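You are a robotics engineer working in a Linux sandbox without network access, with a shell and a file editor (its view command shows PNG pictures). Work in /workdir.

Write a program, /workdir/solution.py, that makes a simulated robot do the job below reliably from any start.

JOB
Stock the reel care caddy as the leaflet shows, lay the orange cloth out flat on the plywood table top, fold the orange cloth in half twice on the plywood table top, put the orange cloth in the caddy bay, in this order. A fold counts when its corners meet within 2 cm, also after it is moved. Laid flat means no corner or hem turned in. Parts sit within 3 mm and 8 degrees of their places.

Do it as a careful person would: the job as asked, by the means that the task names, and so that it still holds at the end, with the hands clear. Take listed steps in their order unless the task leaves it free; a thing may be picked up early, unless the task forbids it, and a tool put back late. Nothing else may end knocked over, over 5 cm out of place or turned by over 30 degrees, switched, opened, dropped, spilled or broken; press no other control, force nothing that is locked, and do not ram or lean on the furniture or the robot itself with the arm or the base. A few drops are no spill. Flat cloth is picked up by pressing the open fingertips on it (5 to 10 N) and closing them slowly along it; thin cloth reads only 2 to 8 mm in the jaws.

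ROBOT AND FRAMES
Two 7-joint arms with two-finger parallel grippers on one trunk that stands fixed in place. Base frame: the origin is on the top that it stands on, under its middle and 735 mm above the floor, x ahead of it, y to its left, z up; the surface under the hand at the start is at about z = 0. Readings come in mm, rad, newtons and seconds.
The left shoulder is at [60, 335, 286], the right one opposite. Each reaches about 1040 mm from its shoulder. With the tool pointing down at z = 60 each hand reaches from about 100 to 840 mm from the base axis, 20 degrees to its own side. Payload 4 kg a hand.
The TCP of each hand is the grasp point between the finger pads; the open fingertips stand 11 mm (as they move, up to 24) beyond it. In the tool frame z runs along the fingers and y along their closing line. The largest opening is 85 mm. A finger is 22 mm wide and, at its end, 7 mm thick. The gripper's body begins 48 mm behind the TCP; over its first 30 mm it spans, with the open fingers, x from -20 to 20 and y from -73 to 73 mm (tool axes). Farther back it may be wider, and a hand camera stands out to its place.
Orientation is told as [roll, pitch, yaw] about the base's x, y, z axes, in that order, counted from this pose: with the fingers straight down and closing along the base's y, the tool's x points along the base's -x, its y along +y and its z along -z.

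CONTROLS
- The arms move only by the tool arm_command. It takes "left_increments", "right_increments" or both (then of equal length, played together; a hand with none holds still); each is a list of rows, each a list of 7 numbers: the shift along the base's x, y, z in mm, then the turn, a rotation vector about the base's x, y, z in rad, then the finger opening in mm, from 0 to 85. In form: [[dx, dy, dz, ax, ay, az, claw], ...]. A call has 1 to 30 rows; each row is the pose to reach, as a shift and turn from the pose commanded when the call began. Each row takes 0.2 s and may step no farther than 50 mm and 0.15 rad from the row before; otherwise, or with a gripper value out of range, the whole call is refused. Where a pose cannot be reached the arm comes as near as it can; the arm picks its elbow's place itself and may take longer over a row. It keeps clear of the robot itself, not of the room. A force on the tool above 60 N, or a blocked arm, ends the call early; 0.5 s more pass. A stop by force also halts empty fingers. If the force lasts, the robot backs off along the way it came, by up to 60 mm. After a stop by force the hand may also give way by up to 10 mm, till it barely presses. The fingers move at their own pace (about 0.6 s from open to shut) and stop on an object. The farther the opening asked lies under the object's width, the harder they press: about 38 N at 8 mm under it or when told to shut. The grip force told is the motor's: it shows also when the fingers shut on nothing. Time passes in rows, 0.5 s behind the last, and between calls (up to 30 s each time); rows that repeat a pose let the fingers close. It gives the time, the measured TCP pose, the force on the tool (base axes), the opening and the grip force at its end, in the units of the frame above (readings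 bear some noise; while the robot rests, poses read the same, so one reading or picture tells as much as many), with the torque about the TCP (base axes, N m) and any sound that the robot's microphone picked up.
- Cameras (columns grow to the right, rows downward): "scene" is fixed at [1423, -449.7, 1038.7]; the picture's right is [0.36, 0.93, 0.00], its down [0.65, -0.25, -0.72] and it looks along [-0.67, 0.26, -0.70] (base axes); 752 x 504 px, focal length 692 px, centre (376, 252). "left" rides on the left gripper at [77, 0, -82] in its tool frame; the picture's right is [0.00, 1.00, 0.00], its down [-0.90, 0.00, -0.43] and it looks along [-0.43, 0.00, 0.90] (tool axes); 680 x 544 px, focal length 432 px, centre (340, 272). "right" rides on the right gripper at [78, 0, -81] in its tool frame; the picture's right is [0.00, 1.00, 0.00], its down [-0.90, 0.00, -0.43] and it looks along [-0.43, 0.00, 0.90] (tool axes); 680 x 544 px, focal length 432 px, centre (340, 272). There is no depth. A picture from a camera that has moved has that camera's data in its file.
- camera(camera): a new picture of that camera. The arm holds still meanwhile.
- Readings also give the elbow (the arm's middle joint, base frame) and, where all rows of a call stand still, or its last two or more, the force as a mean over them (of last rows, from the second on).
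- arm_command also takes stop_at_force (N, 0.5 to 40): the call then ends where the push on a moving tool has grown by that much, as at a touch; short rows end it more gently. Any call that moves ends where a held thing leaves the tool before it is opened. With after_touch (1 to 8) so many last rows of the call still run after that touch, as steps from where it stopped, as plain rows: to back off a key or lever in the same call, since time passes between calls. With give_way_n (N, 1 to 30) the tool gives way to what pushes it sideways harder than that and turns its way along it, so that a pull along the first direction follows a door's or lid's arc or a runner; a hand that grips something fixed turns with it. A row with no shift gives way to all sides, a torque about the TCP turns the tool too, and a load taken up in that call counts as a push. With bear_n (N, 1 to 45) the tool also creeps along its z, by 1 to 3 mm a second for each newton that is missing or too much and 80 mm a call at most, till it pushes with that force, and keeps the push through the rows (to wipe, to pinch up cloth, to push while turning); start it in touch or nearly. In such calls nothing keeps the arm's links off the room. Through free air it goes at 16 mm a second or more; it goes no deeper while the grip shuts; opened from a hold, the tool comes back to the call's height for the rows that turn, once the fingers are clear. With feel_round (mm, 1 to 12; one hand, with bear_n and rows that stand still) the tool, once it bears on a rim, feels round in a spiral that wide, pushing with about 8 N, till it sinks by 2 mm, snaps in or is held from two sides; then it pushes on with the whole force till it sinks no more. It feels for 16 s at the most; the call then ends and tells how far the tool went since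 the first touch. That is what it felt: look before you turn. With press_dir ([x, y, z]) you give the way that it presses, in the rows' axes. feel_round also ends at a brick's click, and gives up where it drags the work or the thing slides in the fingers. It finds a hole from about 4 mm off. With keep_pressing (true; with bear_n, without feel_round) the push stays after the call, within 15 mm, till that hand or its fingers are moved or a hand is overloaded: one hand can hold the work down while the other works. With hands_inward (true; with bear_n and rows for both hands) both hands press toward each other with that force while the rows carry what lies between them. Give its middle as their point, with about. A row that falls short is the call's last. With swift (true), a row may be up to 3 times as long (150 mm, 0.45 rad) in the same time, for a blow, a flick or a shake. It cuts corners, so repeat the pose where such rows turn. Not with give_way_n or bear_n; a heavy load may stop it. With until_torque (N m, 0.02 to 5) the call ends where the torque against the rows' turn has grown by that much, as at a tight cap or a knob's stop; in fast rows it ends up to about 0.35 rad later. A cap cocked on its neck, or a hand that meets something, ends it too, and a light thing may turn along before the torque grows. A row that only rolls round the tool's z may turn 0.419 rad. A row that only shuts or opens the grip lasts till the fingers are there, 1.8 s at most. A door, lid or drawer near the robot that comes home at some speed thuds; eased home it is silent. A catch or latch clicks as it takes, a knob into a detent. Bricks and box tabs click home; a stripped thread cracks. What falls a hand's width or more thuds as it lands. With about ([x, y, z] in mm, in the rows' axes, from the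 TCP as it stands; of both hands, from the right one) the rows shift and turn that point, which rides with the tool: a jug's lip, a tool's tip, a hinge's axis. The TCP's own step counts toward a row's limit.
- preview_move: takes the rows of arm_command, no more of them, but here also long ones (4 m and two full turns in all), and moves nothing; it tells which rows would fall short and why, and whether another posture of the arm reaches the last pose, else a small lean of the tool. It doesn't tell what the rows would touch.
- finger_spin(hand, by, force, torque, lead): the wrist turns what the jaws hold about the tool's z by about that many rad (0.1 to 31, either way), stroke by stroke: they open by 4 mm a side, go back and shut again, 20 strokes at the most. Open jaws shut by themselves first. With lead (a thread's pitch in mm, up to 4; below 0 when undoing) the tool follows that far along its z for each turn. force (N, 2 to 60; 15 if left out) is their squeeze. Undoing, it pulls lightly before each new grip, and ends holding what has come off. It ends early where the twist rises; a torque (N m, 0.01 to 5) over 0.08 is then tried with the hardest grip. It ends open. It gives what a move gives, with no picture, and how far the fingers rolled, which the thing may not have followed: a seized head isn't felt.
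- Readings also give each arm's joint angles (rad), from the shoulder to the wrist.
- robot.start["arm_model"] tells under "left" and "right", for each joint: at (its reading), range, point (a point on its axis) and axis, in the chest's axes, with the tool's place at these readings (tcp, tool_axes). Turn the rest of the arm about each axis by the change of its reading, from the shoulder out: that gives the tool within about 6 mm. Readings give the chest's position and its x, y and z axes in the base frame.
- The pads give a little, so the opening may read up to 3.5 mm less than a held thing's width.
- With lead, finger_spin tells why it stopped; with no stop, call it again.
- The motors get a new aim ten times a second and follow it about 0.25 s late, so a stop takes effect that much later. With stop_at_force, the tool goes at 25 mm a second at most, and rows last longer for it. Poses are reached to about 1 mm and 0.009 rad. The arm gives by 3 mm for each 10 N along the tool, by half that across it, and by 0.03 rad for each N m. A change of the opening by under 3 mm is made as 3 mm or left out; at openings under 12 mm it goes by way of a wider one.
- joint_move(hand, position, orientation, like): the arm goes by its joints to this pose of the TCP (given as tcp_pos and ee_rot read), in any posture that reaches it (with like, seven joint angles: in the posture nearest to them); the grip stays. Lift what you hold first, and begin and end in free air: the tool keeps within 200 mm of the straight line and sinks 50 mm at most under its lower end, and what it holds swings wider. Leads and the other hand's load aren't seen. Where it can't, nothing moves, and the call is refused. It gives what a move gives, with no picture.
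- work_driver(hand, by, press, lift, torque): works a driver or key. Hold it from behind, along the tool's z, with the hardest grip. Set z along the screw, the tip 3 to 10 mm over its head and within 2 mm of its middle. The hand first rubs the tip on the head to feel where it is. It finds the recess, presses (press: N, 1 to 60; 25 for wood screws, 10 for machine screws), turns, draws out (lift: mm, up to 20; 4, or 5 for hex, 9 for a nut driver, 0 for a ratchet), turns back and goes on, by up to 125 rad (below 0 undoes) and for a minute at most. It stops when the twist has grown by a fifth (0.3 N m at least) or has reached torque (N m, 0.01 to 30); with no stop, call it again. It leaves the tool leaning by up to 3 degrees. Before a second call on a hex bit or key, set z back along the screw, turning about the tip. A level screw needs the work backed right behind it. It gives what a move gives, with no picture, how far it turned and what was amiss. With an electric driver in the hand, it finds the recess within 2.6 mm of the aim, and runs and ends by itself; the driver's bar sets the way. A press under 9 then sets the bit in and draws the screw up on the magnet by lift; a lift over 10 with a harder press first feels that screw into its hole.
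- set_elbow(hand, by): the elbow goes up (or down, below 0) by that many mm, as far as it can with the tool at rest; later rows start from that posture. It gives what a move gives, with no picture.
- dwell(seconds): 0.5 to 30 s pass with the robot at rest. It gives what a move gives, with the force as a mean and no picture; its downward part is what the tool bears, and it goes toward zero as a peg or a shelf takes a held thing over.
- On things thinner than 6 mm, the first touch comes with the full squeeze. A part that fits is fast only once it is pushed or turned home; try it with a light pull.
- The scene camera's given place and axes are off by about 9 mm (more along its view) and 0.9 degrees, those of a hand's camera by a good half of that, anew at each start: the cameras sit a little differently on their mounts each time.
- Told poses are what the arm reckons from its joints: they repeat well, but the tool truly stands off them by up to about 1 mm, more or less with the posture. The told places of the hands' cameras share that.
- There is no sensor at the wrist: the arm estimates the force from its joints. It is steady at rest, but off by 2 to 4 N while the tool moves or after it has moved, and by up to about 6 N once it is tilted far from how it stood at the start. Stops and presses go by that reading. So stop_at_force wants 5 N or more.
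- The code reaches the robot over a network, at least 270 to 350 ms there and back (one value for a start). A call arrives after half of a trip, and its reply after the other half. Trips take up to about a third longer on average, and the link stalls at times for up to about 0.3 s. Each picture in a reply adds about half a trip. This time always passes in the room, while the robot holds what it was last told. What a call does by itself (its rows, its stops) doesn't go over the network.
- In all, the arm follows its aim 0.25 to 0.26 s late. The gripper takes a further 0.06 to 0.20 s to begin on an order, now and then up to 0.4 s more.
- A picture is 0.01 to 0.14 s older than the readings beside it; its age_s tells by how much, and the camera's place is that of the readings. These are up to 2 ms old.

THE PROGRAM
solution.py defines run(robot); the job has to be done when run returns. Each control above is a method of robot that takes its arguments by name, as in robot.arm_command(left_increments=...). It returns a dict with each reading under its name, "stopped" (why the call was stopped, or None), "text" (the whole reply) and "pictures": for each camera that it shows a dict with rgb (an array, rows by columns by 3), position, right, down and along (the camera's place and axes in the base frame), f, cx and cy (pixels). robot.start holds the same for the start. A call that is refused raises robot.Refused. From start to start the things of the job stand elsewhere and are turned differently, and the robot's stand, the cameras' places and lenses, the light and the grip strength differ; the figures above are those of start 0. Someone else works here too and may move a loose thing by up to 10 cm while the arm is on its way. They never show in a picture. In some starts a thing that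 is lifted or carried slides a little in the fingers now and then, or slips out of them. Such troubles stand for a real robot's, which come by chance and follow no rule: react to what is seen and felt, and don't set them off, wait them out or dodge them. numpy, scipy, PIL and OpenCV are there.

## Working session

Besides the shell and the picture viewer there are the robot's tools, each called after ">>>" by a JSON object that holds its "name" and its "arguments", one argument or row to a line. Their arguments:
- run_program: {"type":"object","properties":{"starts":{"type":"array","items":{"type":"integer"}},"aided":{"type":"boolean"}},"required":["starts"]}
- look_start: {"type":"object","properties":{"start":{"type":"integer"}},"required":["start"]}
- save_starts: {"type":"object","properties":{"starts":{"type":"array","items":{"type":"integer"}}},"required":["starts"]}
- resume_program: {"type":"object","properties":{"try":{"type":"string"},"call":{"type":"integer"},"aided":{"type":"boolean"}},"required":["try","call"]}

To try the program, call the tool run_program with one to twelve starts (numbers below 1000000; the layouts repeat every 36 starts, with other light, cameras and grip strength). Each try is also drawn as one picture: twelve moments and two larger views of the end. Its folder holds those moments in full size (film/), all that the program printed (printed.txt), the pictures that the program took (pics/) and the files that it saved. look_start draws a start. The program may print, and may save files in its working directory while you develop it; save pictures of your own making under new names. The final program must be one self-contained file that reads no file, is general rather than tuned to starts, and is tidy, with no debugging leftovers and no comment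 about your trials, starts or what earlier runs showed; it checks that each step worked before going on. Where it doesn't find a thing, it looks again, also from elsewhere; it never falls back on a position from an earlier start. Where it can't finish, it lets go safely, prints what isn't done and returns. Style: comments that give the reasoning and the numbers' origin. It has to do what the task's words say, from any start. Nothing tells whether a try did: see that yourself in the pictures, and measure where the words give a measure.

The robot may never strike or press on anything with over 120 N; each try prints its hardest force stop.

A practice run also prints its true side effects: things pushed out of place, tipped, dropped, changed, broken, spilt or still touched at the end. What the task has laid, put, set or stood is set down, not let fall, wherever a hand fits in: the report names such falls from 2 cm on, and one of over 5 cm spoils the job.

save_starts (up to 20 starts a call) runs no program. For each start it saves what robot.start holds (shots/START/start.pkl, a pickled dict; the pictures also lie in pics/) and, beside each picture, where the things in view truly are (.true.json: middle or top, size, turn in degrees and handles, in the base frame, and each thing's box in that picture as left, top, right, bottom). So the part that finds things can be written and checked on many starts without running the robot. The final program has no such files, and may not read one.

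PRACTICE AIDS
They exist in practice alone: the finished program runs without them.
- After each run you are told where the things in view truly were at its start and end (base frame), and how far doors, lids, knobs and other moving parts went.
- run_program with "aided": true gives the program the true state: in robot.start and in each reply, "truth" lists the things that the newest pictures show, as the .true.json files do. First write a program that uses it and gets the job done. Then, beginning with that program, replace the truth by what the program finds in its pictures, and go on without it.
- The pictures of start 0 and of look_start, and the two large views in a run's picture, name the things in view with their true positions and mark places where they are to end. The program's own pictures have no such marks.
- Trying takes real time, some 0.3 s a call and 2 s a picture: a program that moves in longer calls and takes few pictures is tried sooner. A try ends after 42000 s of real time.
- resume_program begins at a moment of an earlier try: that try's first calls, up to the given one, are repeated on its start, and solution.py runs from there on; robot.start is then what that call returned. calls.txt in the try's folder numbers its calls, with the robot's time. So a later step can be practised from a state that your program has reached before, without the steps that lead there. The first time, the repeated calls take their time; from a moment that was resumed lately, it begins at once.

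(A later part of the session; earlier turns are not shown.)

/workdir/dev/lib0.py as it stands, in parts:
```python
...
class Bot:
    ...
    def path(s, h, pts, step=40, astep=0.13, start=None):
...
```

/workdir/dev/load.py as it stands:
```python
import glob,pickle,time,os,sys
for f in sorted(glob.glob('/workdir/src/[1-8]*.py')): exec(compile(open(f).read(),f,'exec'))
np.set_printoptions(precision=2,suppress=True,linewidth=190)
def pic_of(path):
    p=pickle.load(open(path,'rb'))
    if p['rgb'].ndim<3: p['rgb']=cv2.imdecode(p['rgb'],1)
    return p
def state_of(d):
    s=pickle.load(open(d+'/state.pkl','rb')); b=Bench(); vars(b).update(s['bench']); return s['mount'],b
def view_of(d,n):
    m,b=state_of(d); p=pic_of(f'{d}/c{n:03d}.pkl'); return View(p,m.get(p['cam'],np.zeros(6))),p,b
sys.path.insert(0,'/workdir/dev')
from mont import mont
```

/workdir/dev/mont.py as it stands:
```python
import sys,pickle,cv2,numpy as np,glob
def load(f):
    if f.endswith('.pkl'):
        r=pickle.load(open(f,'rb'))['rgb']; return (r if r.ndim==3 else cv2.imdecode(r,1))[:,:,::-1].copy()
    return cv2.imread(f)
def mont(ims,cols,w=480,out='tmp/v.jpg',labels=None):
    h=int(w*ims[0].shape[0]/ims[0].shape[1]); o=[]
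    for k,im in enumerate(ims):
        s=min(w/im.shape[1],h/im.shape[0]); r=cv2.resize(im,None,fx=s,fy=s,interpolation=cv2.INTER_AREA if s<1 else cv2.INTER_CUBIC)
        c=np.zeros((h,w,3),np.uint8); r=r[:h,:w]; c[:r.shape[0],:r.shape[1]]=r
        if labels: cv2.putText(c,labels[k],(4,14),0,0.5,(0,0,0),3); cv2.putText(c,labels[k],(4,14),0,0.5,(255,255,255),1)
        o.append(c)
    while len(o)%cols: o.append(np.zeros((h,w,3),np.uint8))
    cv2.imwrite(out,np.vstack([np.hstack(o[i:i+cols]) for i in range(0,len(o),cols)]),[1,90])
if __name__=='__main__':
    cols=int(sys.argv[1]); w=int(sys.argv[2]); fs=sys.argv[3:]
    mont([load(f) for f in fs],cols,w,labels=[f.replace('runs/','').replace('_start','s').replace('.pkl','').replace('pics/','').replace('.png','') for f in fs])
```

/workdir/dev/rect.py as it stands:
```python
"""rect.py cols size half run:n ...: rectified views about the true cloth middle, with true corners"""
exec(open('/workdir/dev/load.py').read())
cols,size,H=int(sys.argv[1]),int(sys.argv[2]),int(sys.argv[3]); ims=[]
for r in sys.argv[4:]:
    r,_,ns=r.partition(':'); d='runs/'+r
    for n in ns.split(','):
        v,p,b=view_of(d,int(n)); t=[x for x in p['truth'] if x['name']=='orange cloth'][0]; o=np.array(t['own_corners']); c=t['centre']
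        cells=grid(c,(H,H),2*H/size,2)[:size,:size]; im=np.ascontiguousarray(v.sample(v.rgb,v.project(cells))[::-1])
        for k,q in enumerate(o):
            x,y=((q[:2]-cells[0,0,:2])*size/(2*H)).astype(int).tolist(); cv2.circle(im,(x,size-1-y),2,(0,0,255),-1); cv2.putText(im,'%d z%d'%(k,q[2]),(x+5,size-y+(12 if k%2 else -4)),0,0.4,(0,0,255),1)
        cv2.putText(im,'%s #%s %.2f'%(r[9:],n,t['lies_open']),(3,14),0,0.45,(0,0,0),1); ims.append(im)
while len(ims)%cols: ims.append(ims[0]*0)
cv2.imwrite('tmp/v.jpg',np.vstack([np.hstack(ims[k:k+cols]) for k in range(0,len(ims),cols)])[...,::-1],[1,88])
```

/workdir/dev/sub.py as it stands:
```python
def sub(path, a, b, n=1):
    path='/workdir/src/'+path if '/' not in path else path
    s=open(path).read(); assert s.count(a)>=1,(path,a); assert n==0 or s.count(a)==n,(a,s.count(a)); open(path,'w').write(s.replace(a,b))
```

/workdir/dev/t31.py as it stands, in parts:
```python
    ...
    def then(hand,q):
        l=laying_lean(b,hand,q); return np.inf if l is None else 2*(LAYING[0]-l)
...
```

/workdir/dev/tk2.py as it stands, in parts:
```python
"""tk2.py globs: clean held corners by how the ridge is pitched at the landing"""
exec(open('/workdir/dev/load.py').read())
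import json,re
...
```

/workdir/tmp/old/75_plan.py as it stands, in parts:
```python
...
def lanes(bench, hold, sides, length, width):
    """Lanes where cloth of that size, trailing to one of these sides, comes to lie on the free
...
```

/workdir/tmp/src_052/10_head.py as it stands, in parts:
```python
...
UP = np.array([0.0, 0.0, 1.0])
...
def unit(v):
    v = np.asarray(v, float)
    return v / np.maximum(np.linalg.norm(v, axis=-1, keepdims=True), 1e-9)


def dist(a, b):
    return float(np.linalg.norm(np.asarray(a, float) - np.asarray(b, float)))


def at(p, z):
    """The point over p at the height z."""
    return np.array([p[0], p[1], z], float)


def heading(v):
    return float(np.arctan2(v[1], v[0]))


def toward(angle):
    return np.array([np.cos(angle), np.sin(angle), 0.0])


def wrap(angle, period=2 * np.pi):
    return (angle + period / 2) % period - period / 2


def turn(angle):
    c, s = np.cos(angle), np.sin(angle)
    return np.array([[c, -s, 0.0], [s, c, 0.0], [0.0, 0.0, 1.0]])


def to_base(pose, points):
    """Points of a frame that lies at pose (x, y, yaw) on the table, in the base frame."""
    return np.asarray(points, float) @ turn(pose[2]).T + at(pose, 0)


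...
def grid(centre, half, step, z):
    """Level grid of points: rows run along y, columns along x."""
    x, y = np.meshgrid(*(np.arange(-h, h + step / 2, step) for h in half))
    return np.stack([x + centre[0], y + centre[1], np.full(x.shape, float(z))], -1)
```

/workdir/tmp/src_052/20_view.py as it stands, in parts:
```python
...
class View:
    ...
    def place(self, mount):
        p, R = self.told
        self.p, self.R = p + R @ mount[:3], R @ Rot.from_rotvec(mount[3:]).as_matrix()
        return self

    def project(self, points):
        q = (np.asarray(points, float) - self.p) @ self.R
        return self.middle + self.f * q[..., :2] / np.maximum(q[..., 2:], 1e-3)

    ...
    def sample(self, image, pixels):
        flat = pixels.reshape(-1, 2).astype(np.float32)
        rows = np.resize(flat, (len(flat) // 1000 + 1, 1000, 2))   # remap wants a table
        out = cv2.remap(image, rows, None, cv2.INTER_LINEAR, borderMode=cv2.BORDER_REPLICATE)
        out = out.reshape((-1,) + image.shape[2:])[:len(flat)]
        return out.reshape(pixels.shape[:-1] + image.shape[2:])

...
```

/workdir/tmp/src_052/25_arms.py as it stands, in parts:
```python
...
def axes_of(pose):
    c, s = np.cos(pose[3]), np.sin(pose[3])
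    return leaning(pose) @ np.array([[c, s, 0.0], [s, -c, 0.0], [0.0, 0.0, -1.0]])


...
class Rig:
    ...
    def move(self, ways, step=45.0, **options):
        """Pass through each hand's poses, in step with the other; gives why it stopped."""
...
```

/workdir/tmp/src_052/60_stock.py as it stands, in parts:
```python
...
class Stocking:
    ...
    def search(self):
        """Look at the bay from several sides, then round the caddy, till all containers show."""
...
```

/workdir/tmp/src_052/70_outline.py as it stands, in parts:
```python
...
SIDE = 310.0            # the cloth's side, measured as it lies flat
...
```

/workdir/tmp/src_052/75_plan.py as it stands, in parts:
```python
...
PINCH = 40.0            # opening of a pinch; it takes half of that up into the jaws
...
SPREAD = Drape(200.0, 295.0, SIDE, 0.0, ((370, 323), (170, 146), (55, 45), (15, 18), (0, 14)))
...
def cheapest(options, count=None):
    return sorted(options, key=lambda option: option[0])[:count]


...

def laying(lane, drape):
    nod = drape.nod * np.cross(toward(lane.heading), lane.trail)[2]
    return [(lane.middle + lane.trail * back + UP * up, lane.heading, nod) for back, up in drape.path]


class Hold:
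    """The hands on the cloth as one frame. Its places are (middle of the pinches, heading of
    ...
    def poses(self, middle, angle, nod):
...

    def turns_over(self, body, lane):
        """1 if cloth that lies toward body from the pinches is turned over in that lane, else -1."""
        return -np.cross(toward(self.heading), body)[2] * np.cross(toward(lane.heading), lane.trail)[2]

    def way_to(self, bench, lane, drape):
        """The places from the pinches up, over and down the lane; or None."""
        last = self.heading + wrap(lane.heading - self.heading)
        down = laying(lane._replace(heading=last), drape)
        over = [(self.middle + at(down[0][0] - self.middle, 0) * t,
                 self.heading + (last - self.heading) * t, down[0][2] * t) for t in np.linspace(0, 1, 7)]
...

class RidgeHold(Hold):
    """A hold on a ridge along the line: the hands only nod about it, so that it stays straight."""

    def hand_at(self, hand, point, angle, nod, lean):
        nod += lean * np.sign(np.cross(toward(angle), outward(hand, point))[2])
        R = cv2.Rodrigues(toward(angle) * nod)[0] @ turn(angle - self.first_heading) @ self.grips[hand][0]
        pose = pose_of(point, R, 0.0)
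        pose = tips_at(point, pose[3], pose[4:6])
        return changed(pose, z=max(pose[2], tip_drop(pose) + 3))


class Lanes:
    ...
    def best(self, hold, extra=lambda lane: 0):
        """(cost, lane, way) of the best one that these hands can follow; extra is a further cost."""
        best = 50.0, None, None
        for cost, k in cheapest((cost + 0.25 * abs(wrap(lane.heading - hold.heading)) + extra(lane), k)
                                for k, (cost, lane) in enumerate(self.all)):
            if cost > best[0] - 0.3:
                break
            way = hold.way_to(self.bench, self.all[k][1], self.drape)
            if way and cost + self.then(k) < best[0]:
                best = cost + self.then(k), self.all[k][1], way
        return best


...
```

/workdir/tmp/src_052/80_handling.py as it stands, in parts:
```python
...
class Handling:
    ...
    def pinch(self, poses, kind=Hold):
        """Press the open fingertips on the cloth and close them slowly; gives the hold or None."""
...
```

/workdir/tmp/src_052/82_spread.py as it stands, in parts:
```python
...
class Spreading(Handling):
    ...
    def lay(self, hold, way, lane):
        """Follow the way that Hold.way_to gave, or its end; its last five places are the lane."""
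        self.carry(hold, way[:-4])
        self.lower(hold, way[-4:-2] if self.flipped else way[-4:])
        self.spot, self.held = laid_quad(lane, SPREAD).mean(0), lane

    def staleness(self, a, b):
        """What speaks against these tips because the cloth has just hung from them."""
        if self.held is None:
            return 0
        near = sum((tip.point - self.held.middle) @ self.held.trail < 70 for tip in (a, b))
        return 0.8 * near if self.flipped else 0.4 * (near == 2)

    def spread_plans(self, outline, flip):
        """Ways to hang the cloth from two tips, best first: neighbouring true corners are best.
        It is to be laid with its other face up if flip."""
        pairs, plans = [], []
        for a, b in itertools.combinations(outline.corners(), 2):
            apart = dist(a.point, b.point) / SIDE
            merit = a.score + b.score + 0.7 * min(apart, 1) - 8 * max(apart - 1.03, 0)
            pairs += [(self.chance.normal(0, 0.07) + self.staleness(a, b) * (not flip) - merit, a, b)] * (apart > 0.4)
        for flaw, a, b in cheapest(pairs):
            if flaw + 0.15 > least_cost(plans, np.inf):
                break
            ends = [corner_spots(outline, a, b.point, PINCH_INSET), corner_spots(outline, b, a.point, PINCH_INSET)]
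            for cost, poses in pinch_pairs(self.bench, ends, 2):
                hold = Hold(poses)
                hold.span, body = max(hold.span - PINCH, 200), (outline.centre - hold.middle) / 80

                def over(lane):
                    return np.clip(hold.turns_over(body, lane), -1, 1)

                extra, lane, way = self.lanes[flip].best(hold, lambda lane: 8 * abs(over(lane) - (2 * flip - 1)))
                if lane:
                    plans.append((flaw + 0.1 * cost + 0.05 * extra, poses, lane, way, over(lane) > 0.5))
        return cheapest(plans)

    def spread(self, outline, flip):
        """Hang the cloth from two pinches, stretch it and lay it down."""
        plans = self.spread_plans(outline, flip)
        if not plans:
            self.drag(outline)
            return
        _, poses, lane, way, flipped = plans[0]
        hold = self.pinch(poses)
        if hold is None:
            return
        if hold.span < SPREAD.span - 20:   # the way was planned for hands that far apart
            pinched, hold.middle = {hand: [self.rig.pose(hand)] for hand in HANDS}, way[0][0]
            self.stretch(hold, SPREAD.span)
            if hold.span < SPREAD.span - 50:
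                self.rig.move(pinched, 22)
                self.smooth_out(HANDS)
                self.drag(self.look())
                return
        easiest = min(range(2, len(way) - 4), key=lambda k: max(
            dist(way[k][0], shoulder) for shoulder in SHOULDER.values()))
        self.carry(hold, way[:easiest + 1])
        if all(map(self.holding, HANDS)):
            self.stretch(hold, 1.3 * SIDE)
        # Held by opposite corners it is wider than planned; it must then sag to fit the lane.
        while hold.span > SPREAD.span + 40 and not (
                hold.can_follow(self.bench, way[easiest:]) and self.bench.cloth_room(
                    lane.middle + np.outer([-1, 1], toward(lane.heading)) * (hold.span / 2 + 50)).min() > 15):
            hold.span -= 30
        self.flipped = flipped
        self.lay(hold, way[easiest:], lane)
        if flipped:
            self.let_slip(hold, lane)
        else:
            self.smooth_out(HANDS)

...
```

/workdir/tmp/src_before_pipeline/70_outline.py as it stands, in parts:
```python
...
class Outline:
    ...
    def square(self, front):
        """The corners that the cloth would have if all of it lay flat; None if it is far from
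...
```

```bash
cd /workdir && cat > tmp/e1.py <<'EOF'
exec(open('/workdir/dev/sub.py').read())
sub('75_plan.py','''def laying(lane, drape):
    nod = drape.nod * np.cross(toward(lane.heading), lane.trail)[2]
    return [(lane.middle + lane.trail * back + UP * up, lane.heading, nod) for back, up in drape.path]


''','''def to_the_left(lane):
    """1 if the cloth trails to the left of the held line, else -1."""
    return np.cross(toward(lane.heading), lane.trail)[2]


''')
sub('75_plan.py','''    def turns_over(self, body, lane):
        """1 if cloth that lies toward body from the pinches is turned over in that lane, else -1."""
        return -np.cross(toward(self.heading), body)[2] * np.cross(toward(lane.heading), lane.trail)[2]

    def way_to(self, bench, lane, drape):
        """The places from the pinches up, over and down the lane; or None."""
        last = self.heading + wrap(lane.heading - self.heading)
        down = laying(lane._replace(heading=last), drape)
''','''    def lead(self, lane):
        """How far the fingers swing ahead on their way down the lane."""
        return 0.0

    def awkwardness(self, lane, place):
        """What speaks against ending the lane at that place."""
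        return 0.0

    def way_to(self, bench, lane, drape):
        """The places from the pinches up, over and down the lane; or None."""
        last, lead = self.heading + wrap(lane.heading - self.heading), self.lead(lane)
        down = [(lane.middle + lane.trail * back + UP * up, last,
                 (drape.nod - lead * (1 - back / drape.path[0][0])) * to_the_left(lane))
                for back, up in drape.path]
''')
sub('75_plan.py','''class RidgeHold(Hold):''','''class HemHold(Hold):
    """A hold near the ends of a hem. Each pinch is a short ridge across the hem. If its outer end
    comes down first, the corner beside it is dragged under; so that end is to land raised."""

    RAISED = 0.25

    def __init__(self, poses, centre):
        super().__init__(poses)
        # 1 if the cloth lies well to the left of the line, -1 if to the right.
        self.side = np.clip(np.cross(toward(self.heading), centre - self.middle)[2] / 80, -1, 1)

    def turns_over(self, lane):
        """1 if the cloth gets its other face up in that lane, -1 if not, between if unsure."""
        return -self.side * to_the_left(lane)

    def ridges(self, lane):
        """By hand, in its tool's axes: the way along its ridge that leads down the lane."""
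        ahead = turn(self.first_heading - lane.heading) @ -lane.trail
        return {hand: R.T @ toward(facing) * np.sign(toward(facing) @ ahead)
                for hand, (R, facing) in self.grips.items()}

    def lead(self, lane):
        # Beyond 0.8 rad a camera on the hand's lower side would meet the table.
        pinched = max(np.arcsin(ridge[2]) for ridge in self.ridges(lane).values())
        return np.clip(pinched + self.RAISED, 0, 0.8) * (self.turns_over(lane) < 0.5)

    def awkwardness(self, lane, place):
        # Jaws that slant can't smooth the ridge out: only one fingertip touches.
        axes = {hand: axes_of(pose) for hand, pose in self.poses(*place).items()}
        low = [max(self.RAISED - axes[hand][2] @ ridge, 0) for hand, ridge in self.ridges(lane).items()]
        return (16 * np.square(low).sum() * (self.turns_over(lane) < 0.5)
                + 8 * sum(R[2, 1] ** 2 for R in axes.values()))


class RidgeHold(Hold):''')
sub('75_plan.py','''            way = hold.way_to(self.bench, self.all[k][1], self.drape)
            if way and cost + self.then(k) < best[0]:
                best = cost + self.then(k), self.all[k][1], way
''','''            lane = self.all[k][1]
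            way = hold.way_to(self.bench, lane, self.drape)
            if way:
                best = cheapest([best, (cost + hold.awkwardness(lane, way[-1]) + self.then(k), lane, way)])[0]
''')
sub('82_spread.py','''    def staleness(self, a, b):
        """What speaks against these tips because the cloth has just hung from them."""
        if self.held is None:
            return 0
        near = sum((tip.point - self.held.middle) @ self.held.trail < 70 for tip in (a, b))
        return 0.8 * near if self.flipped else 0.4 * (near == 2)
''','''    def was_held(self, point):
        """Whether the cloth has just hung from the hem that lies there."""
        return self.held is not None and (point - self.held.middle) @ self.held.trail < 70

    def staleness(self, a, b):
        """What speaks against these tips because the cloth has just hung from them."""
        near = sum(self.was_held(tip.point) for tip in (a, b))
        return 0.8 * near if self.flipped else 0.4 * (near == 2)

    def lane_for(self, hold, flip):
        return self.lanes[flip].best(hold, lambda lane: 8 * abs(hold.turns_over(lane) - (2 * flip - 1)))
''')
sub('82_spread.py','''            merit = a.score + b.score + 0.7 * min(apart, 1) - 8 * max(apart - 1.03, 0)
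''','''            merit = (a.score + b.score + 0.7 * min(apart, 1) - 8 * max(apart - 1.03, 0)
                     - 3 * max(0.85 * np.sqrt(outline.area) / SIDE - apart, 0))
''')
sub('82_spread.py','''                hold = Hold(poses)
                hold.span, body = max(hold.span - PINCH, 200), (outline.centre - hold.middle) / 80

                def over(lane):
                    return np.clip(hold.turns_over(body, lane), -1, 1)

                extra, lane, way = self.lanes[flip].best(hold, lambda lane: 8 * abs(over(lane) - (2 * flip - 1)))
                if lane:
                    plans.append((flaw + 0.1 * cost + 0.05 * extra, poses, lane, way, over(lane) > 0.5))
''','''                hold = HemHold(poses, outline.centre)
                hold.span = max(hold.span - PINCH, SPREAD.span)
                extra, lane, way = self.lane_for(hold, flip)
                if lane:
                    plans.append((flaw + 0.1 * cost + 0.05 * extra, poses, lane, way))
''')
sub('82_spread.py','''        _, poses, lane, way, flipped = plans[0]
        hold = self.pinch(poses)
''','''        _, poses, lane, way = plans[0]
        hold = self.pinch(poses, functools.partial(HemHold, centre=outline.centre))
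''')
sub('82_spread.py','''            if hold.span < SPREAD.span - 50:
                self.rig.move(pinched, 22)
''','''            if hold.span < SPREAD.span - 20:
                _, lane, way = self.lane_for(hold, flip)
            if lane is None:
                self.rig.move(pinched, 22)
''')
sub('82_spread.py','''        self.flipped = flipped
        self.lay(hold, way[easiest:], lane)
        if flipped:
''','''        self.flipped = hold.turns_over(lane) >= 0.5
        self.lay(hold, way[easiest:], lane)
        if self.flipped:
''')
EOF
python3 tmp/e1.py; python3 - <<'EOF'
# sweep outcomes by position
import json,glob,re,numpy as np
rows=[]
for d in sorted(glob.glob('/workdir/runs/05[012]_start*')):
    lane=None; pend=[]; flip=False; nsp=0; prevflip=False
    for l in open(d+'/log.txt'):
        if l.startswith('NOTE spread'):
            m=re.search(r'middle=array\(\[([^\]]*)\]\), heading=np.float64\(([^)]*)\), trail=array\(\[([^\]]*)\]',l)
            if m: lane=(np.array(eval(m[1]))[:2],np.array(eval(m[3]))[:2]); prevflip=flip; flip=float(l.split()[-1])>0.5; nsp=0
        elif l.startswith('NOTE slid'): lane=None
        elif l.startswith('NOTE sweep'):
            m=re.match(r'NOTE sweep \[\s*(\S+)\s+(\S+?)\s*\] (-?\d+)',l); pend.append((np.array([float(m[1]),float(m[2])]),int(m[3])))
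        elif l.startswith('EV '):
            e=json.loads(l[3:])
            if e['kind']=='look' and e.get('own'):
                o=np.array(e['own'])
                for p,s in pend:
                    if lane is None: continue
                    held=(p-lane[0])@lane[1]<70
                    rows.append((held,prevflip,nsp,s,int(np.linalg.norm(last[:,:2]-p,axis=1).min()),int(np.linalg.norm(o[:,:2]-p,axis=1).min())))
                if pend: nsp+=1
                pend=[]; last=o
for held in (False,True):
  for pf in (False,True):
    x=[r for r in rows if r[0]==held and r[1]==pf and r[2]==0]
    print('held' if held else 'trail','after flip' if pf else '',len(x),' '.join('%d:%d>%d'%r[3:] for r in sorted(x,key=lambda r:r[3])))
EOF
```

```text
trail  14 9:11>4 9:13>1 10:14>0 11:18>3 12:18>32 12:17>5 13:19>22 13:21>3 16:26>19 16:36>17 25:43>7 26:42>13 26:43>39 31:71>66
trail after flip 1 25:18>59
held  6 14:19>4 14:31>8 15:15>9 16:24>15 17:33>4 17:27>20
held after flip 5 8:8>9 9:16>4 10:15>15 25:47>12 27:53>8
```

```bash
cd /workdir && python3 dev/ev2.py '052_start*' -n | cut -c1-900
```

```text
052_start0: stocked@304 28#136 s 56#155 s 81#174 s 77#193 s 79#213 s 93#231 s 91#251 s 84#269 F 85#284 s 93#302 s 97#324 w 97#330 FLAT@840#330 !!#351 52#355 [BAD [8,0,17,1,1] G[19,20]] fold1-#355 52#359 s 40#384 s 49#411 s 47#429 s 56#449 timeup@1169
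052_start6: stocked@316 24#140 s 55#159 s 69#179 s 83#198 s 90#216 s 91#235 slip MISS s 93#245 F 31#261 s 55#280 s 85#300 s 77#318 75#330 DRAG s 33#344 s 36#362 s 65#383 s 81#401 s 81#420 s 92#438 timeup@1190
052_start9: stocked@329 28#148 38#161 DRAG s 44#176 s 72#196 s 80#214 s 88#233 s 83#252 s 84#270 F 84#287 s 96#306 w 98#312 F 85#328 s 67#347 s 74#366 s 96#384 FLAT@1016#384 50#409 [ok [6,1,-1,3,-2] G[12,17]] fold1+#409 sl 49#417 26#428 [ok [-1,-4,5,5,6] G23] fold2+#428 sl 25#438 24#450 [BAD [-12,-26,46,-42,0] G185] stowed-#450 24#452 timeup@1194
052_start11: stocked@315 31#140 s 50#159 s 77#179 s 93#197 s 94#217 s 87#236 F 73#251 s 78#270 slip s 41#288 s 76#307 s 79#326 s 80#345 s 92#365 s 96#383 s 97#401 w 98#407 F 82#421 s 87#441 timeup@1167
052_start13: stocked@314 23#136 s 31#156 33#173 DRAG s 30#197 s 31#224 s 65#253 s 93#278 s 94#303 FLAT@769#303 sl 96#310 50#341 [BAD [8,-19,12,10,-1] G[23,46]] fold1-#341 50#343 s 49#363 slip s 40#381 DRAG s 49#396 s 57#414 s 75#433 s 83#451 timeup@1182
052_start15: stocked@341 30#151 s 46#173 s 47#193 s 44#214 s 91#232 s 99#252 FLAT@624#252 sl 98#259 sl 97#266 51#289 [ok [7,4,5,-1,-1] G[5,8]] fold1+#289 sl 51#299 27#310 [ok [7,-1,0,2,3] G12] fold2+#310 sl 27#321 27#333 [BAD [2,5,23,3,1] G21] stowed-#333 27#335 DRAG s 41#350 41#365 DRAG s 38#380 38#394 DRAG s 33#408 s 41#427 timeup@1161
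052_start17: stocked@309 30#142 35#154 DRAG s 33#169 s 72#188 s 88#209 s 92#229 s 93#248 F 83#264 s 94#284 w 99#290 s 88#308 s 90#328 F 67#343 69#356 DRAG s 46#372 s 92#390 s 94#409 s 90#431 F 67#445 timeup@1159
052_start19: stocked@420 26#172 s 38#192 s 72#212 s 94#232 w 96#238 s 95#256 w 96#262 s 96#280 w 97#286 F 83#301 s 95#321 s 88#340 s 88#358 F 82#373 s 99#393 FLAT@1050#393 sl 96#404 50#429 [ok [2,-5,1,0,2] G[7,64]] fold1+#429 sl 50#439 sl 50#448 27#459 [ok [6,4,3,3,3] G65] fold2+#459 sl 27#469 27#476 sl 25#483 sl 26#490 25#501 [BAD [-3,-19,1,14,6] G80] stowed-#501 25#503 timeup@1347
052_start22: stocked@338 26#146 s 47#167 s 43#186 s 70#205 s 71#225 s 73#243 s 96#261 FLAT@668#261 51#285 [BAD [26,1,5,3,-1] G[28,37]] fold1-#285 51#287 s 51#305 s 41#325 s 43#343 s 91#362 s 92#380 s 93#400 F 78#415 79#427 DRAG s 32#442 timeup@1175
052_start24: stocked@304 23#136 s 44#156 s 59#179 s 94#200 s 86#219 s 91#238 F 79#253 s 89#272 s 89#292 s 86#310 F 83#324 s 89#342 s 91#360 s 91#378 F 84#392 s 94#411 w w 97#423 w 93#429 s 89#448 timeup@1157
052_start28: slip stocked@383 22#170 s 43#190 s 95#214 w 96#220 FLAT@518#220 51#245 [BAD [22,2,5,-1,2] G[34,36]] fold1-#245 51#247 s 50#265 s 54#284 s 93#302 s 93#321 s 80#340 s 93#358 w w 95#368 F 83#390 slip s 37#411 s 88#433 s 94#451 w w 97#463 w 98#469 FLAT@1192#469 51#500 [ok [5,1,12,0,2] G[8,19]] fold1+#500 sl 51#516 sl 50#530 27#543 [ok [6,3,5,2,-3] G16] fold2+#543 sl 27#556 25#572 [ok [6,2,5,-6,-1] G18] stowed+#572 done@1449
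052_start31: stocked@330 26#143 33#155 DRAG s 32#170 !!#171 !!#177 MISS s 28#179 !!#180 !!#186 MISS s 30#190 MISS DRAG s 30#203 MISS s 30#215 MISS DRAG s 30#229 MISS s 30#240 MISS DRAG s 30#253 slip MISS DRAG s 30#263 MISS DRAG s 30#273 slip MISS DRAG s 30#283 MISS DRAG s 30#293 slip MISS DRAG s 30#303 MISS DRAG s 30#312 MISS s 30#325 MISS DRAG s 30#335 MISS DRAG s 30#347 MISS DRAG s 30#360 MISS s 30#373 timeup@1166
```

```bash
cd /workdir && python3 dev/rect.py 5 320 250 052_start0:269,284,302 052_start9:270,287 052_start9:306,312,328,347,366 052_start11:236,251 052_start11:407,421,441 052_start24:238,253,310,324,392
```

```text
(no output)
```

View /workdir/tmp/v.jpg

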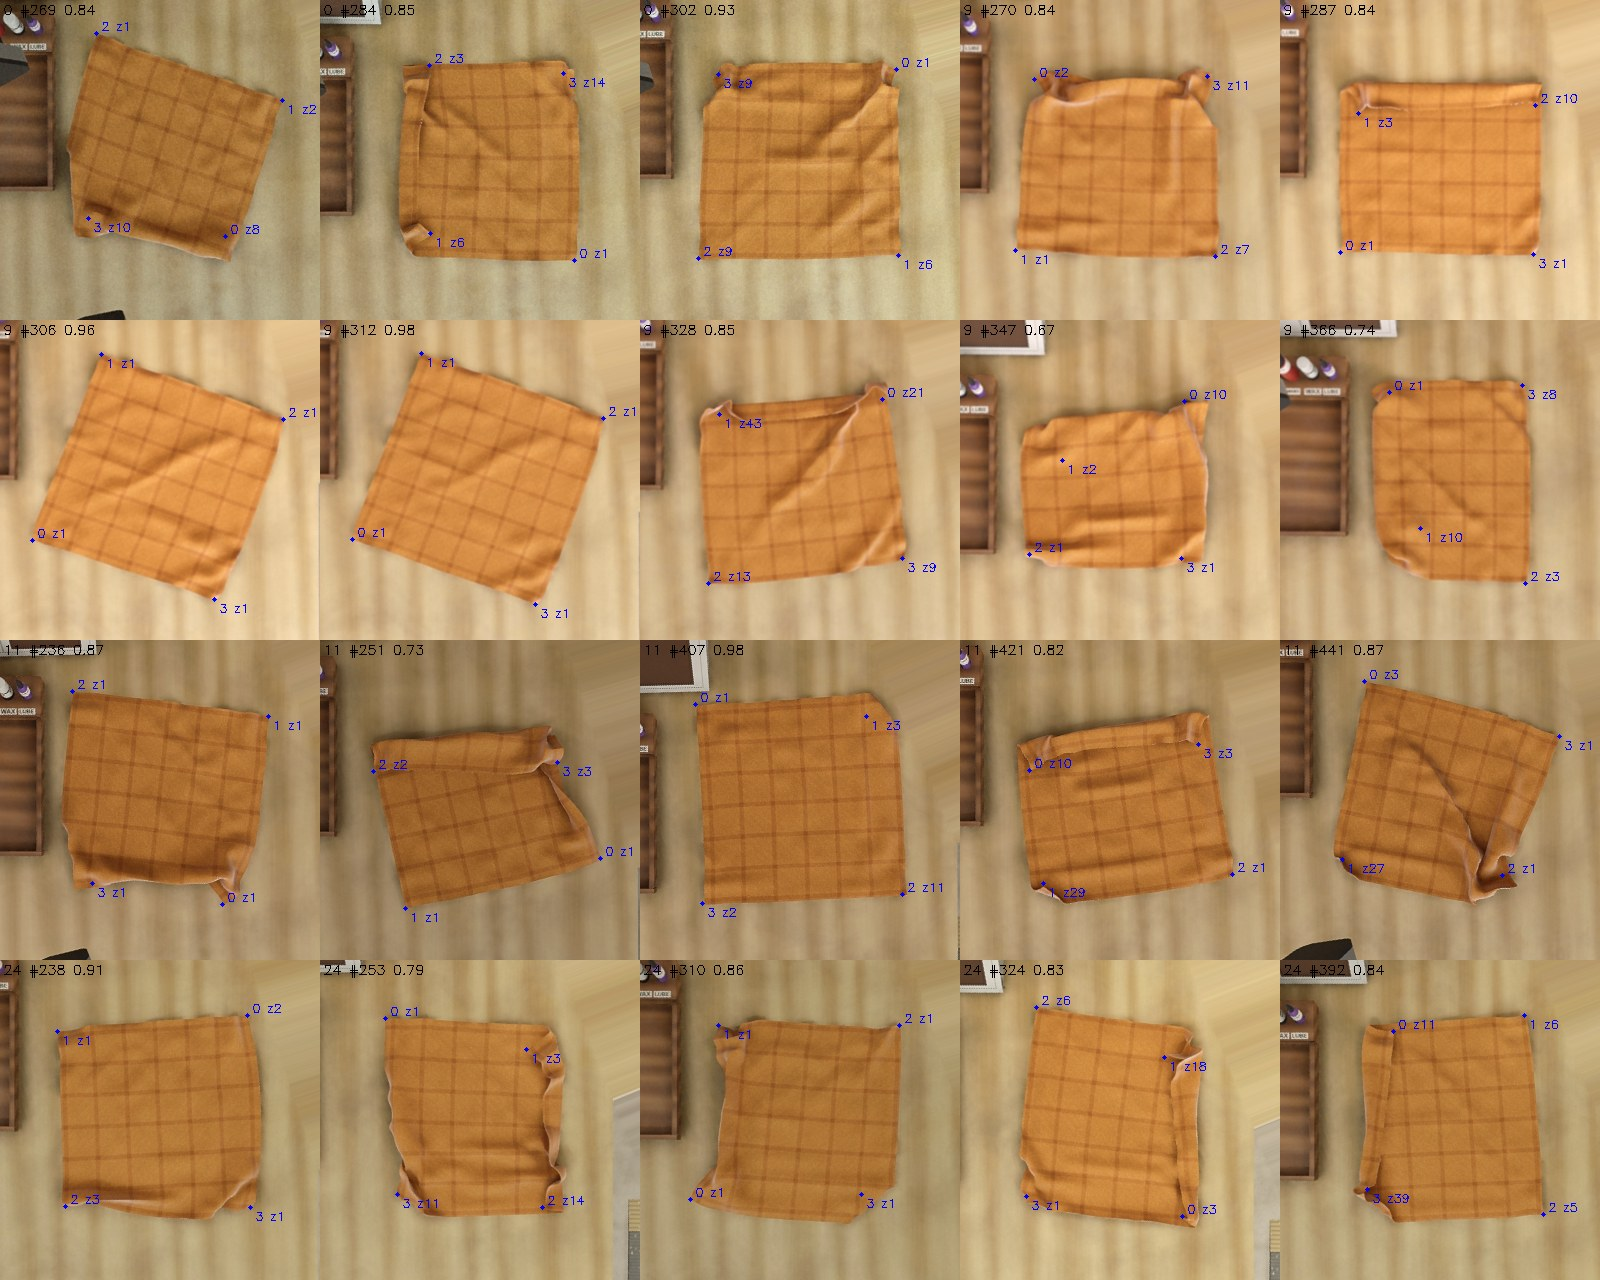

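```bash
cd /workdir && cat > dev/sw.py <<'EOF'
"""crops of swept corners, before the sweep, with the outcome"""
exec(open('/workdir/dev/load.py').read())
import json,re
rows=[]
for g in sys.argv[1:]:
  for d in sorted(glob.glob('runs/'+g)):
    pend=[]; nsp=0; last=None
    for l in open(d+'/log.txt'):
        if l.startswith('NOTE spread'): nsp=0
        elif l.startswith('NOTE sweep'):
            m=re.match(r'NOTE sweep \[\s*(\S+)\s+(\S+?)\s*\] (-?\d+)',l); pend.append((np.array([float(m[1]),float(m[2])]),int(m[3])))
        elif l.startswith('EV '):
            e=json.loads(l[3:])
            if e['kind']=='look' and e.get('own'):
                o=np.array(e['own'])
                for p,s in pend:
                    lo=np.array(last['own']); k=np.linalg.norm(lo[:,:2]-p,axis=1).argmin()
                    if nsp==0: rows.append((d,last['n'],p,s,dist(lo[k,:2],p),lo[k,2],dist(o[k,:2],p),lo.mean(0)))
                if pend: nsp+=1
                pend=[]; last=e
ims=[]
for d,n,p,s,a,z,b,c in sorted(rows,key=lambda r:(r[6]>13.5,r[3])):
    v,pic,bench=view_of(d,n); inw=unit(at(c[:2]-p,0))
    cells=to_base([*p,heading(inw)],grid((35,0),(50,50),0.5,2))[:200,:200]; im=np.ascontiguousarray(v.sample(v.rgb,v.project(cells)))
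    cv2.putText(im,'%s s%d %d>%d z%d'%(d[5:8]+'_'+d[14:],s,a,b,z),(2,12),0,0.42,(0,0,0) if b<13.5 else (0,0,255),1); ims.append(im)
cols=7
while len(ims)%cols: ims.append(ims[0]*0)
cv2.imwrite('tmp/v.jpg',np.vstack([np.hstack(ims[k:k+cols]) for k in range(0,len(ims),cols)])[...,::-1],[1,90]); print(len(rows))
EOF
python3 dev/sw.py '04[6-9]_start*' '05[012]_start*'
```

```text
Traceback (most recent call last):
  File "/workdir/dev/sw.py", line 11, in <module>
    m=re.match(r'NOTE sweep \[\s*(\S+)\s+(\S+?)\s*\] (-?\d+)',l); pend.append((np.array([float(m[1]),float(m[2])]),int(m[3])))
                                                                                               ~^^^
TypeError: 'NoneType' object is not subscriptable
```

View /workdir/tmp/v.jpg

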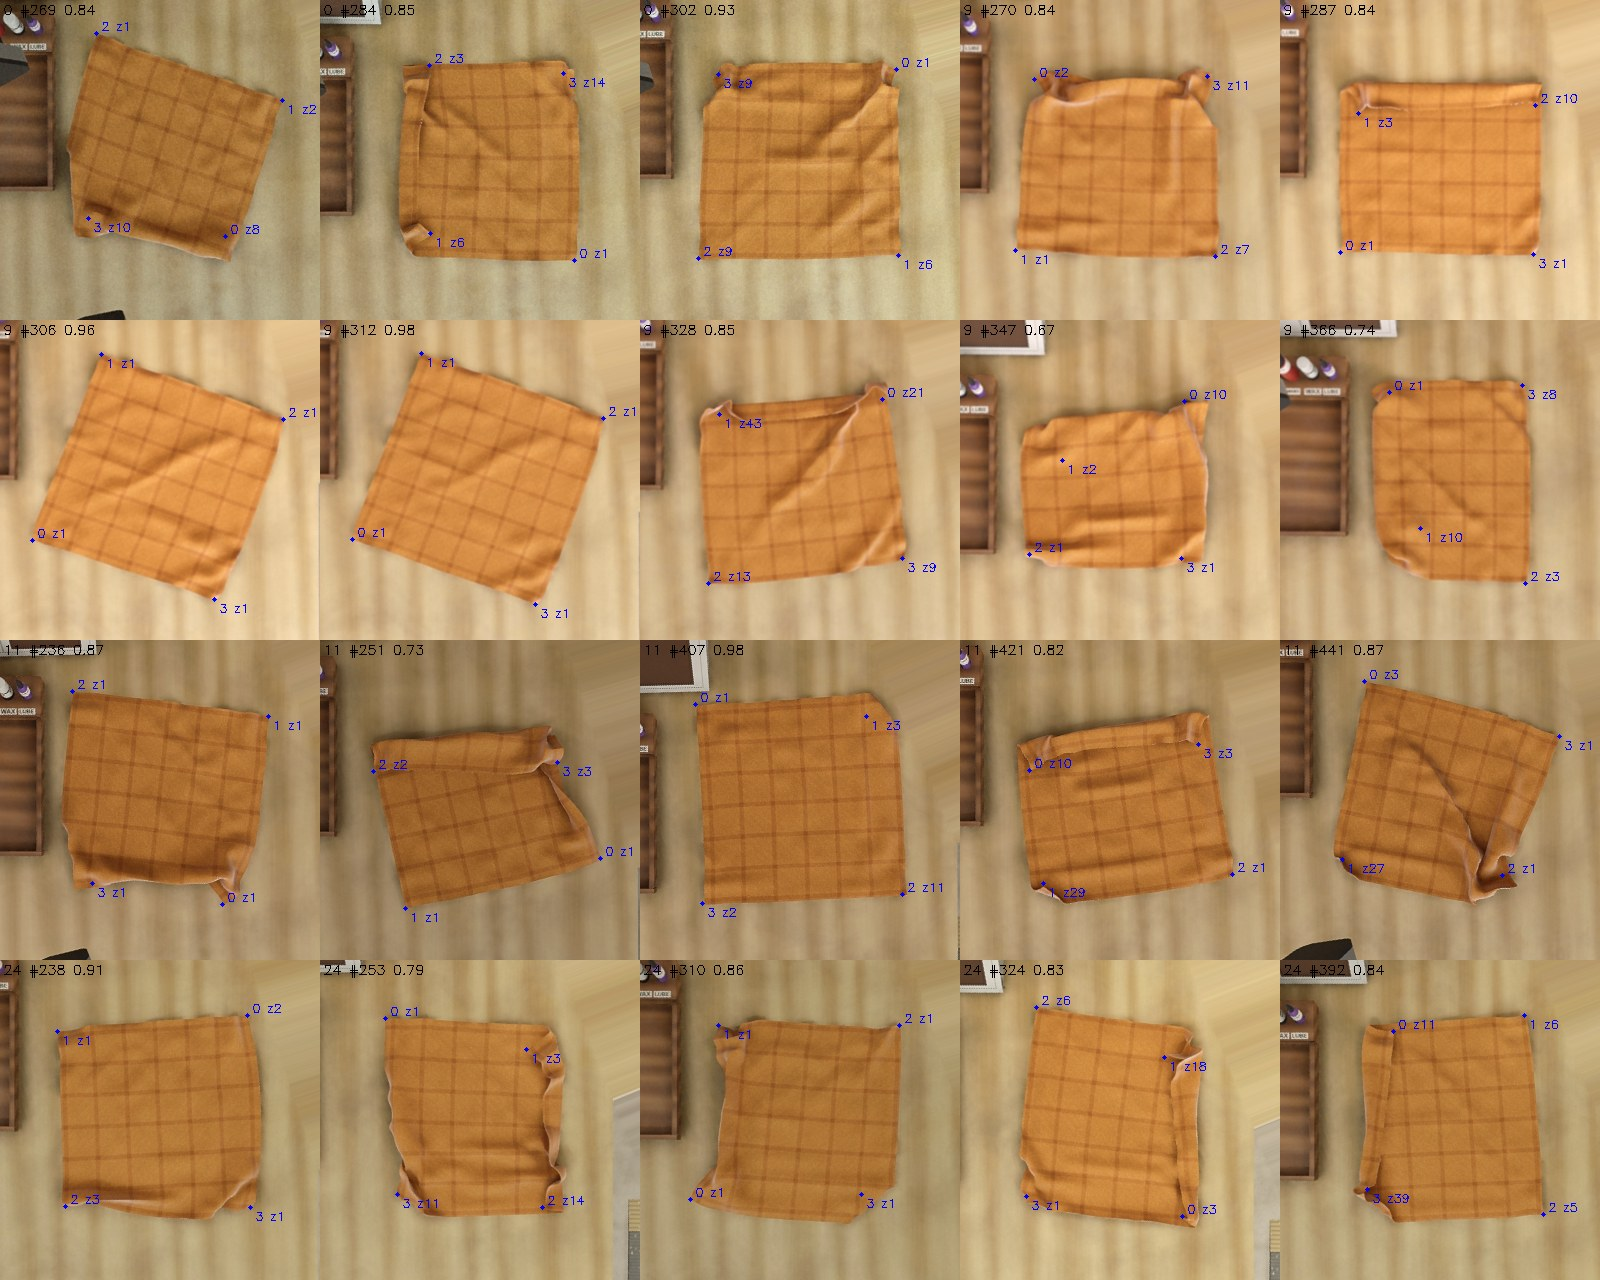

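```bash
cd /workdir && sed -i 's/; pend.append((np.array(\[float(m\[1\]),float(m\[2\])\]),int(m\[3\])))/\n            if m: pend.append((np.array([float(m[1]),float(m[2])]),int(m[3])))/' dev/sw.py && python3 dev/sw.py '04[6-9]_start*' '05[012]_start*'
```

```text
26
```

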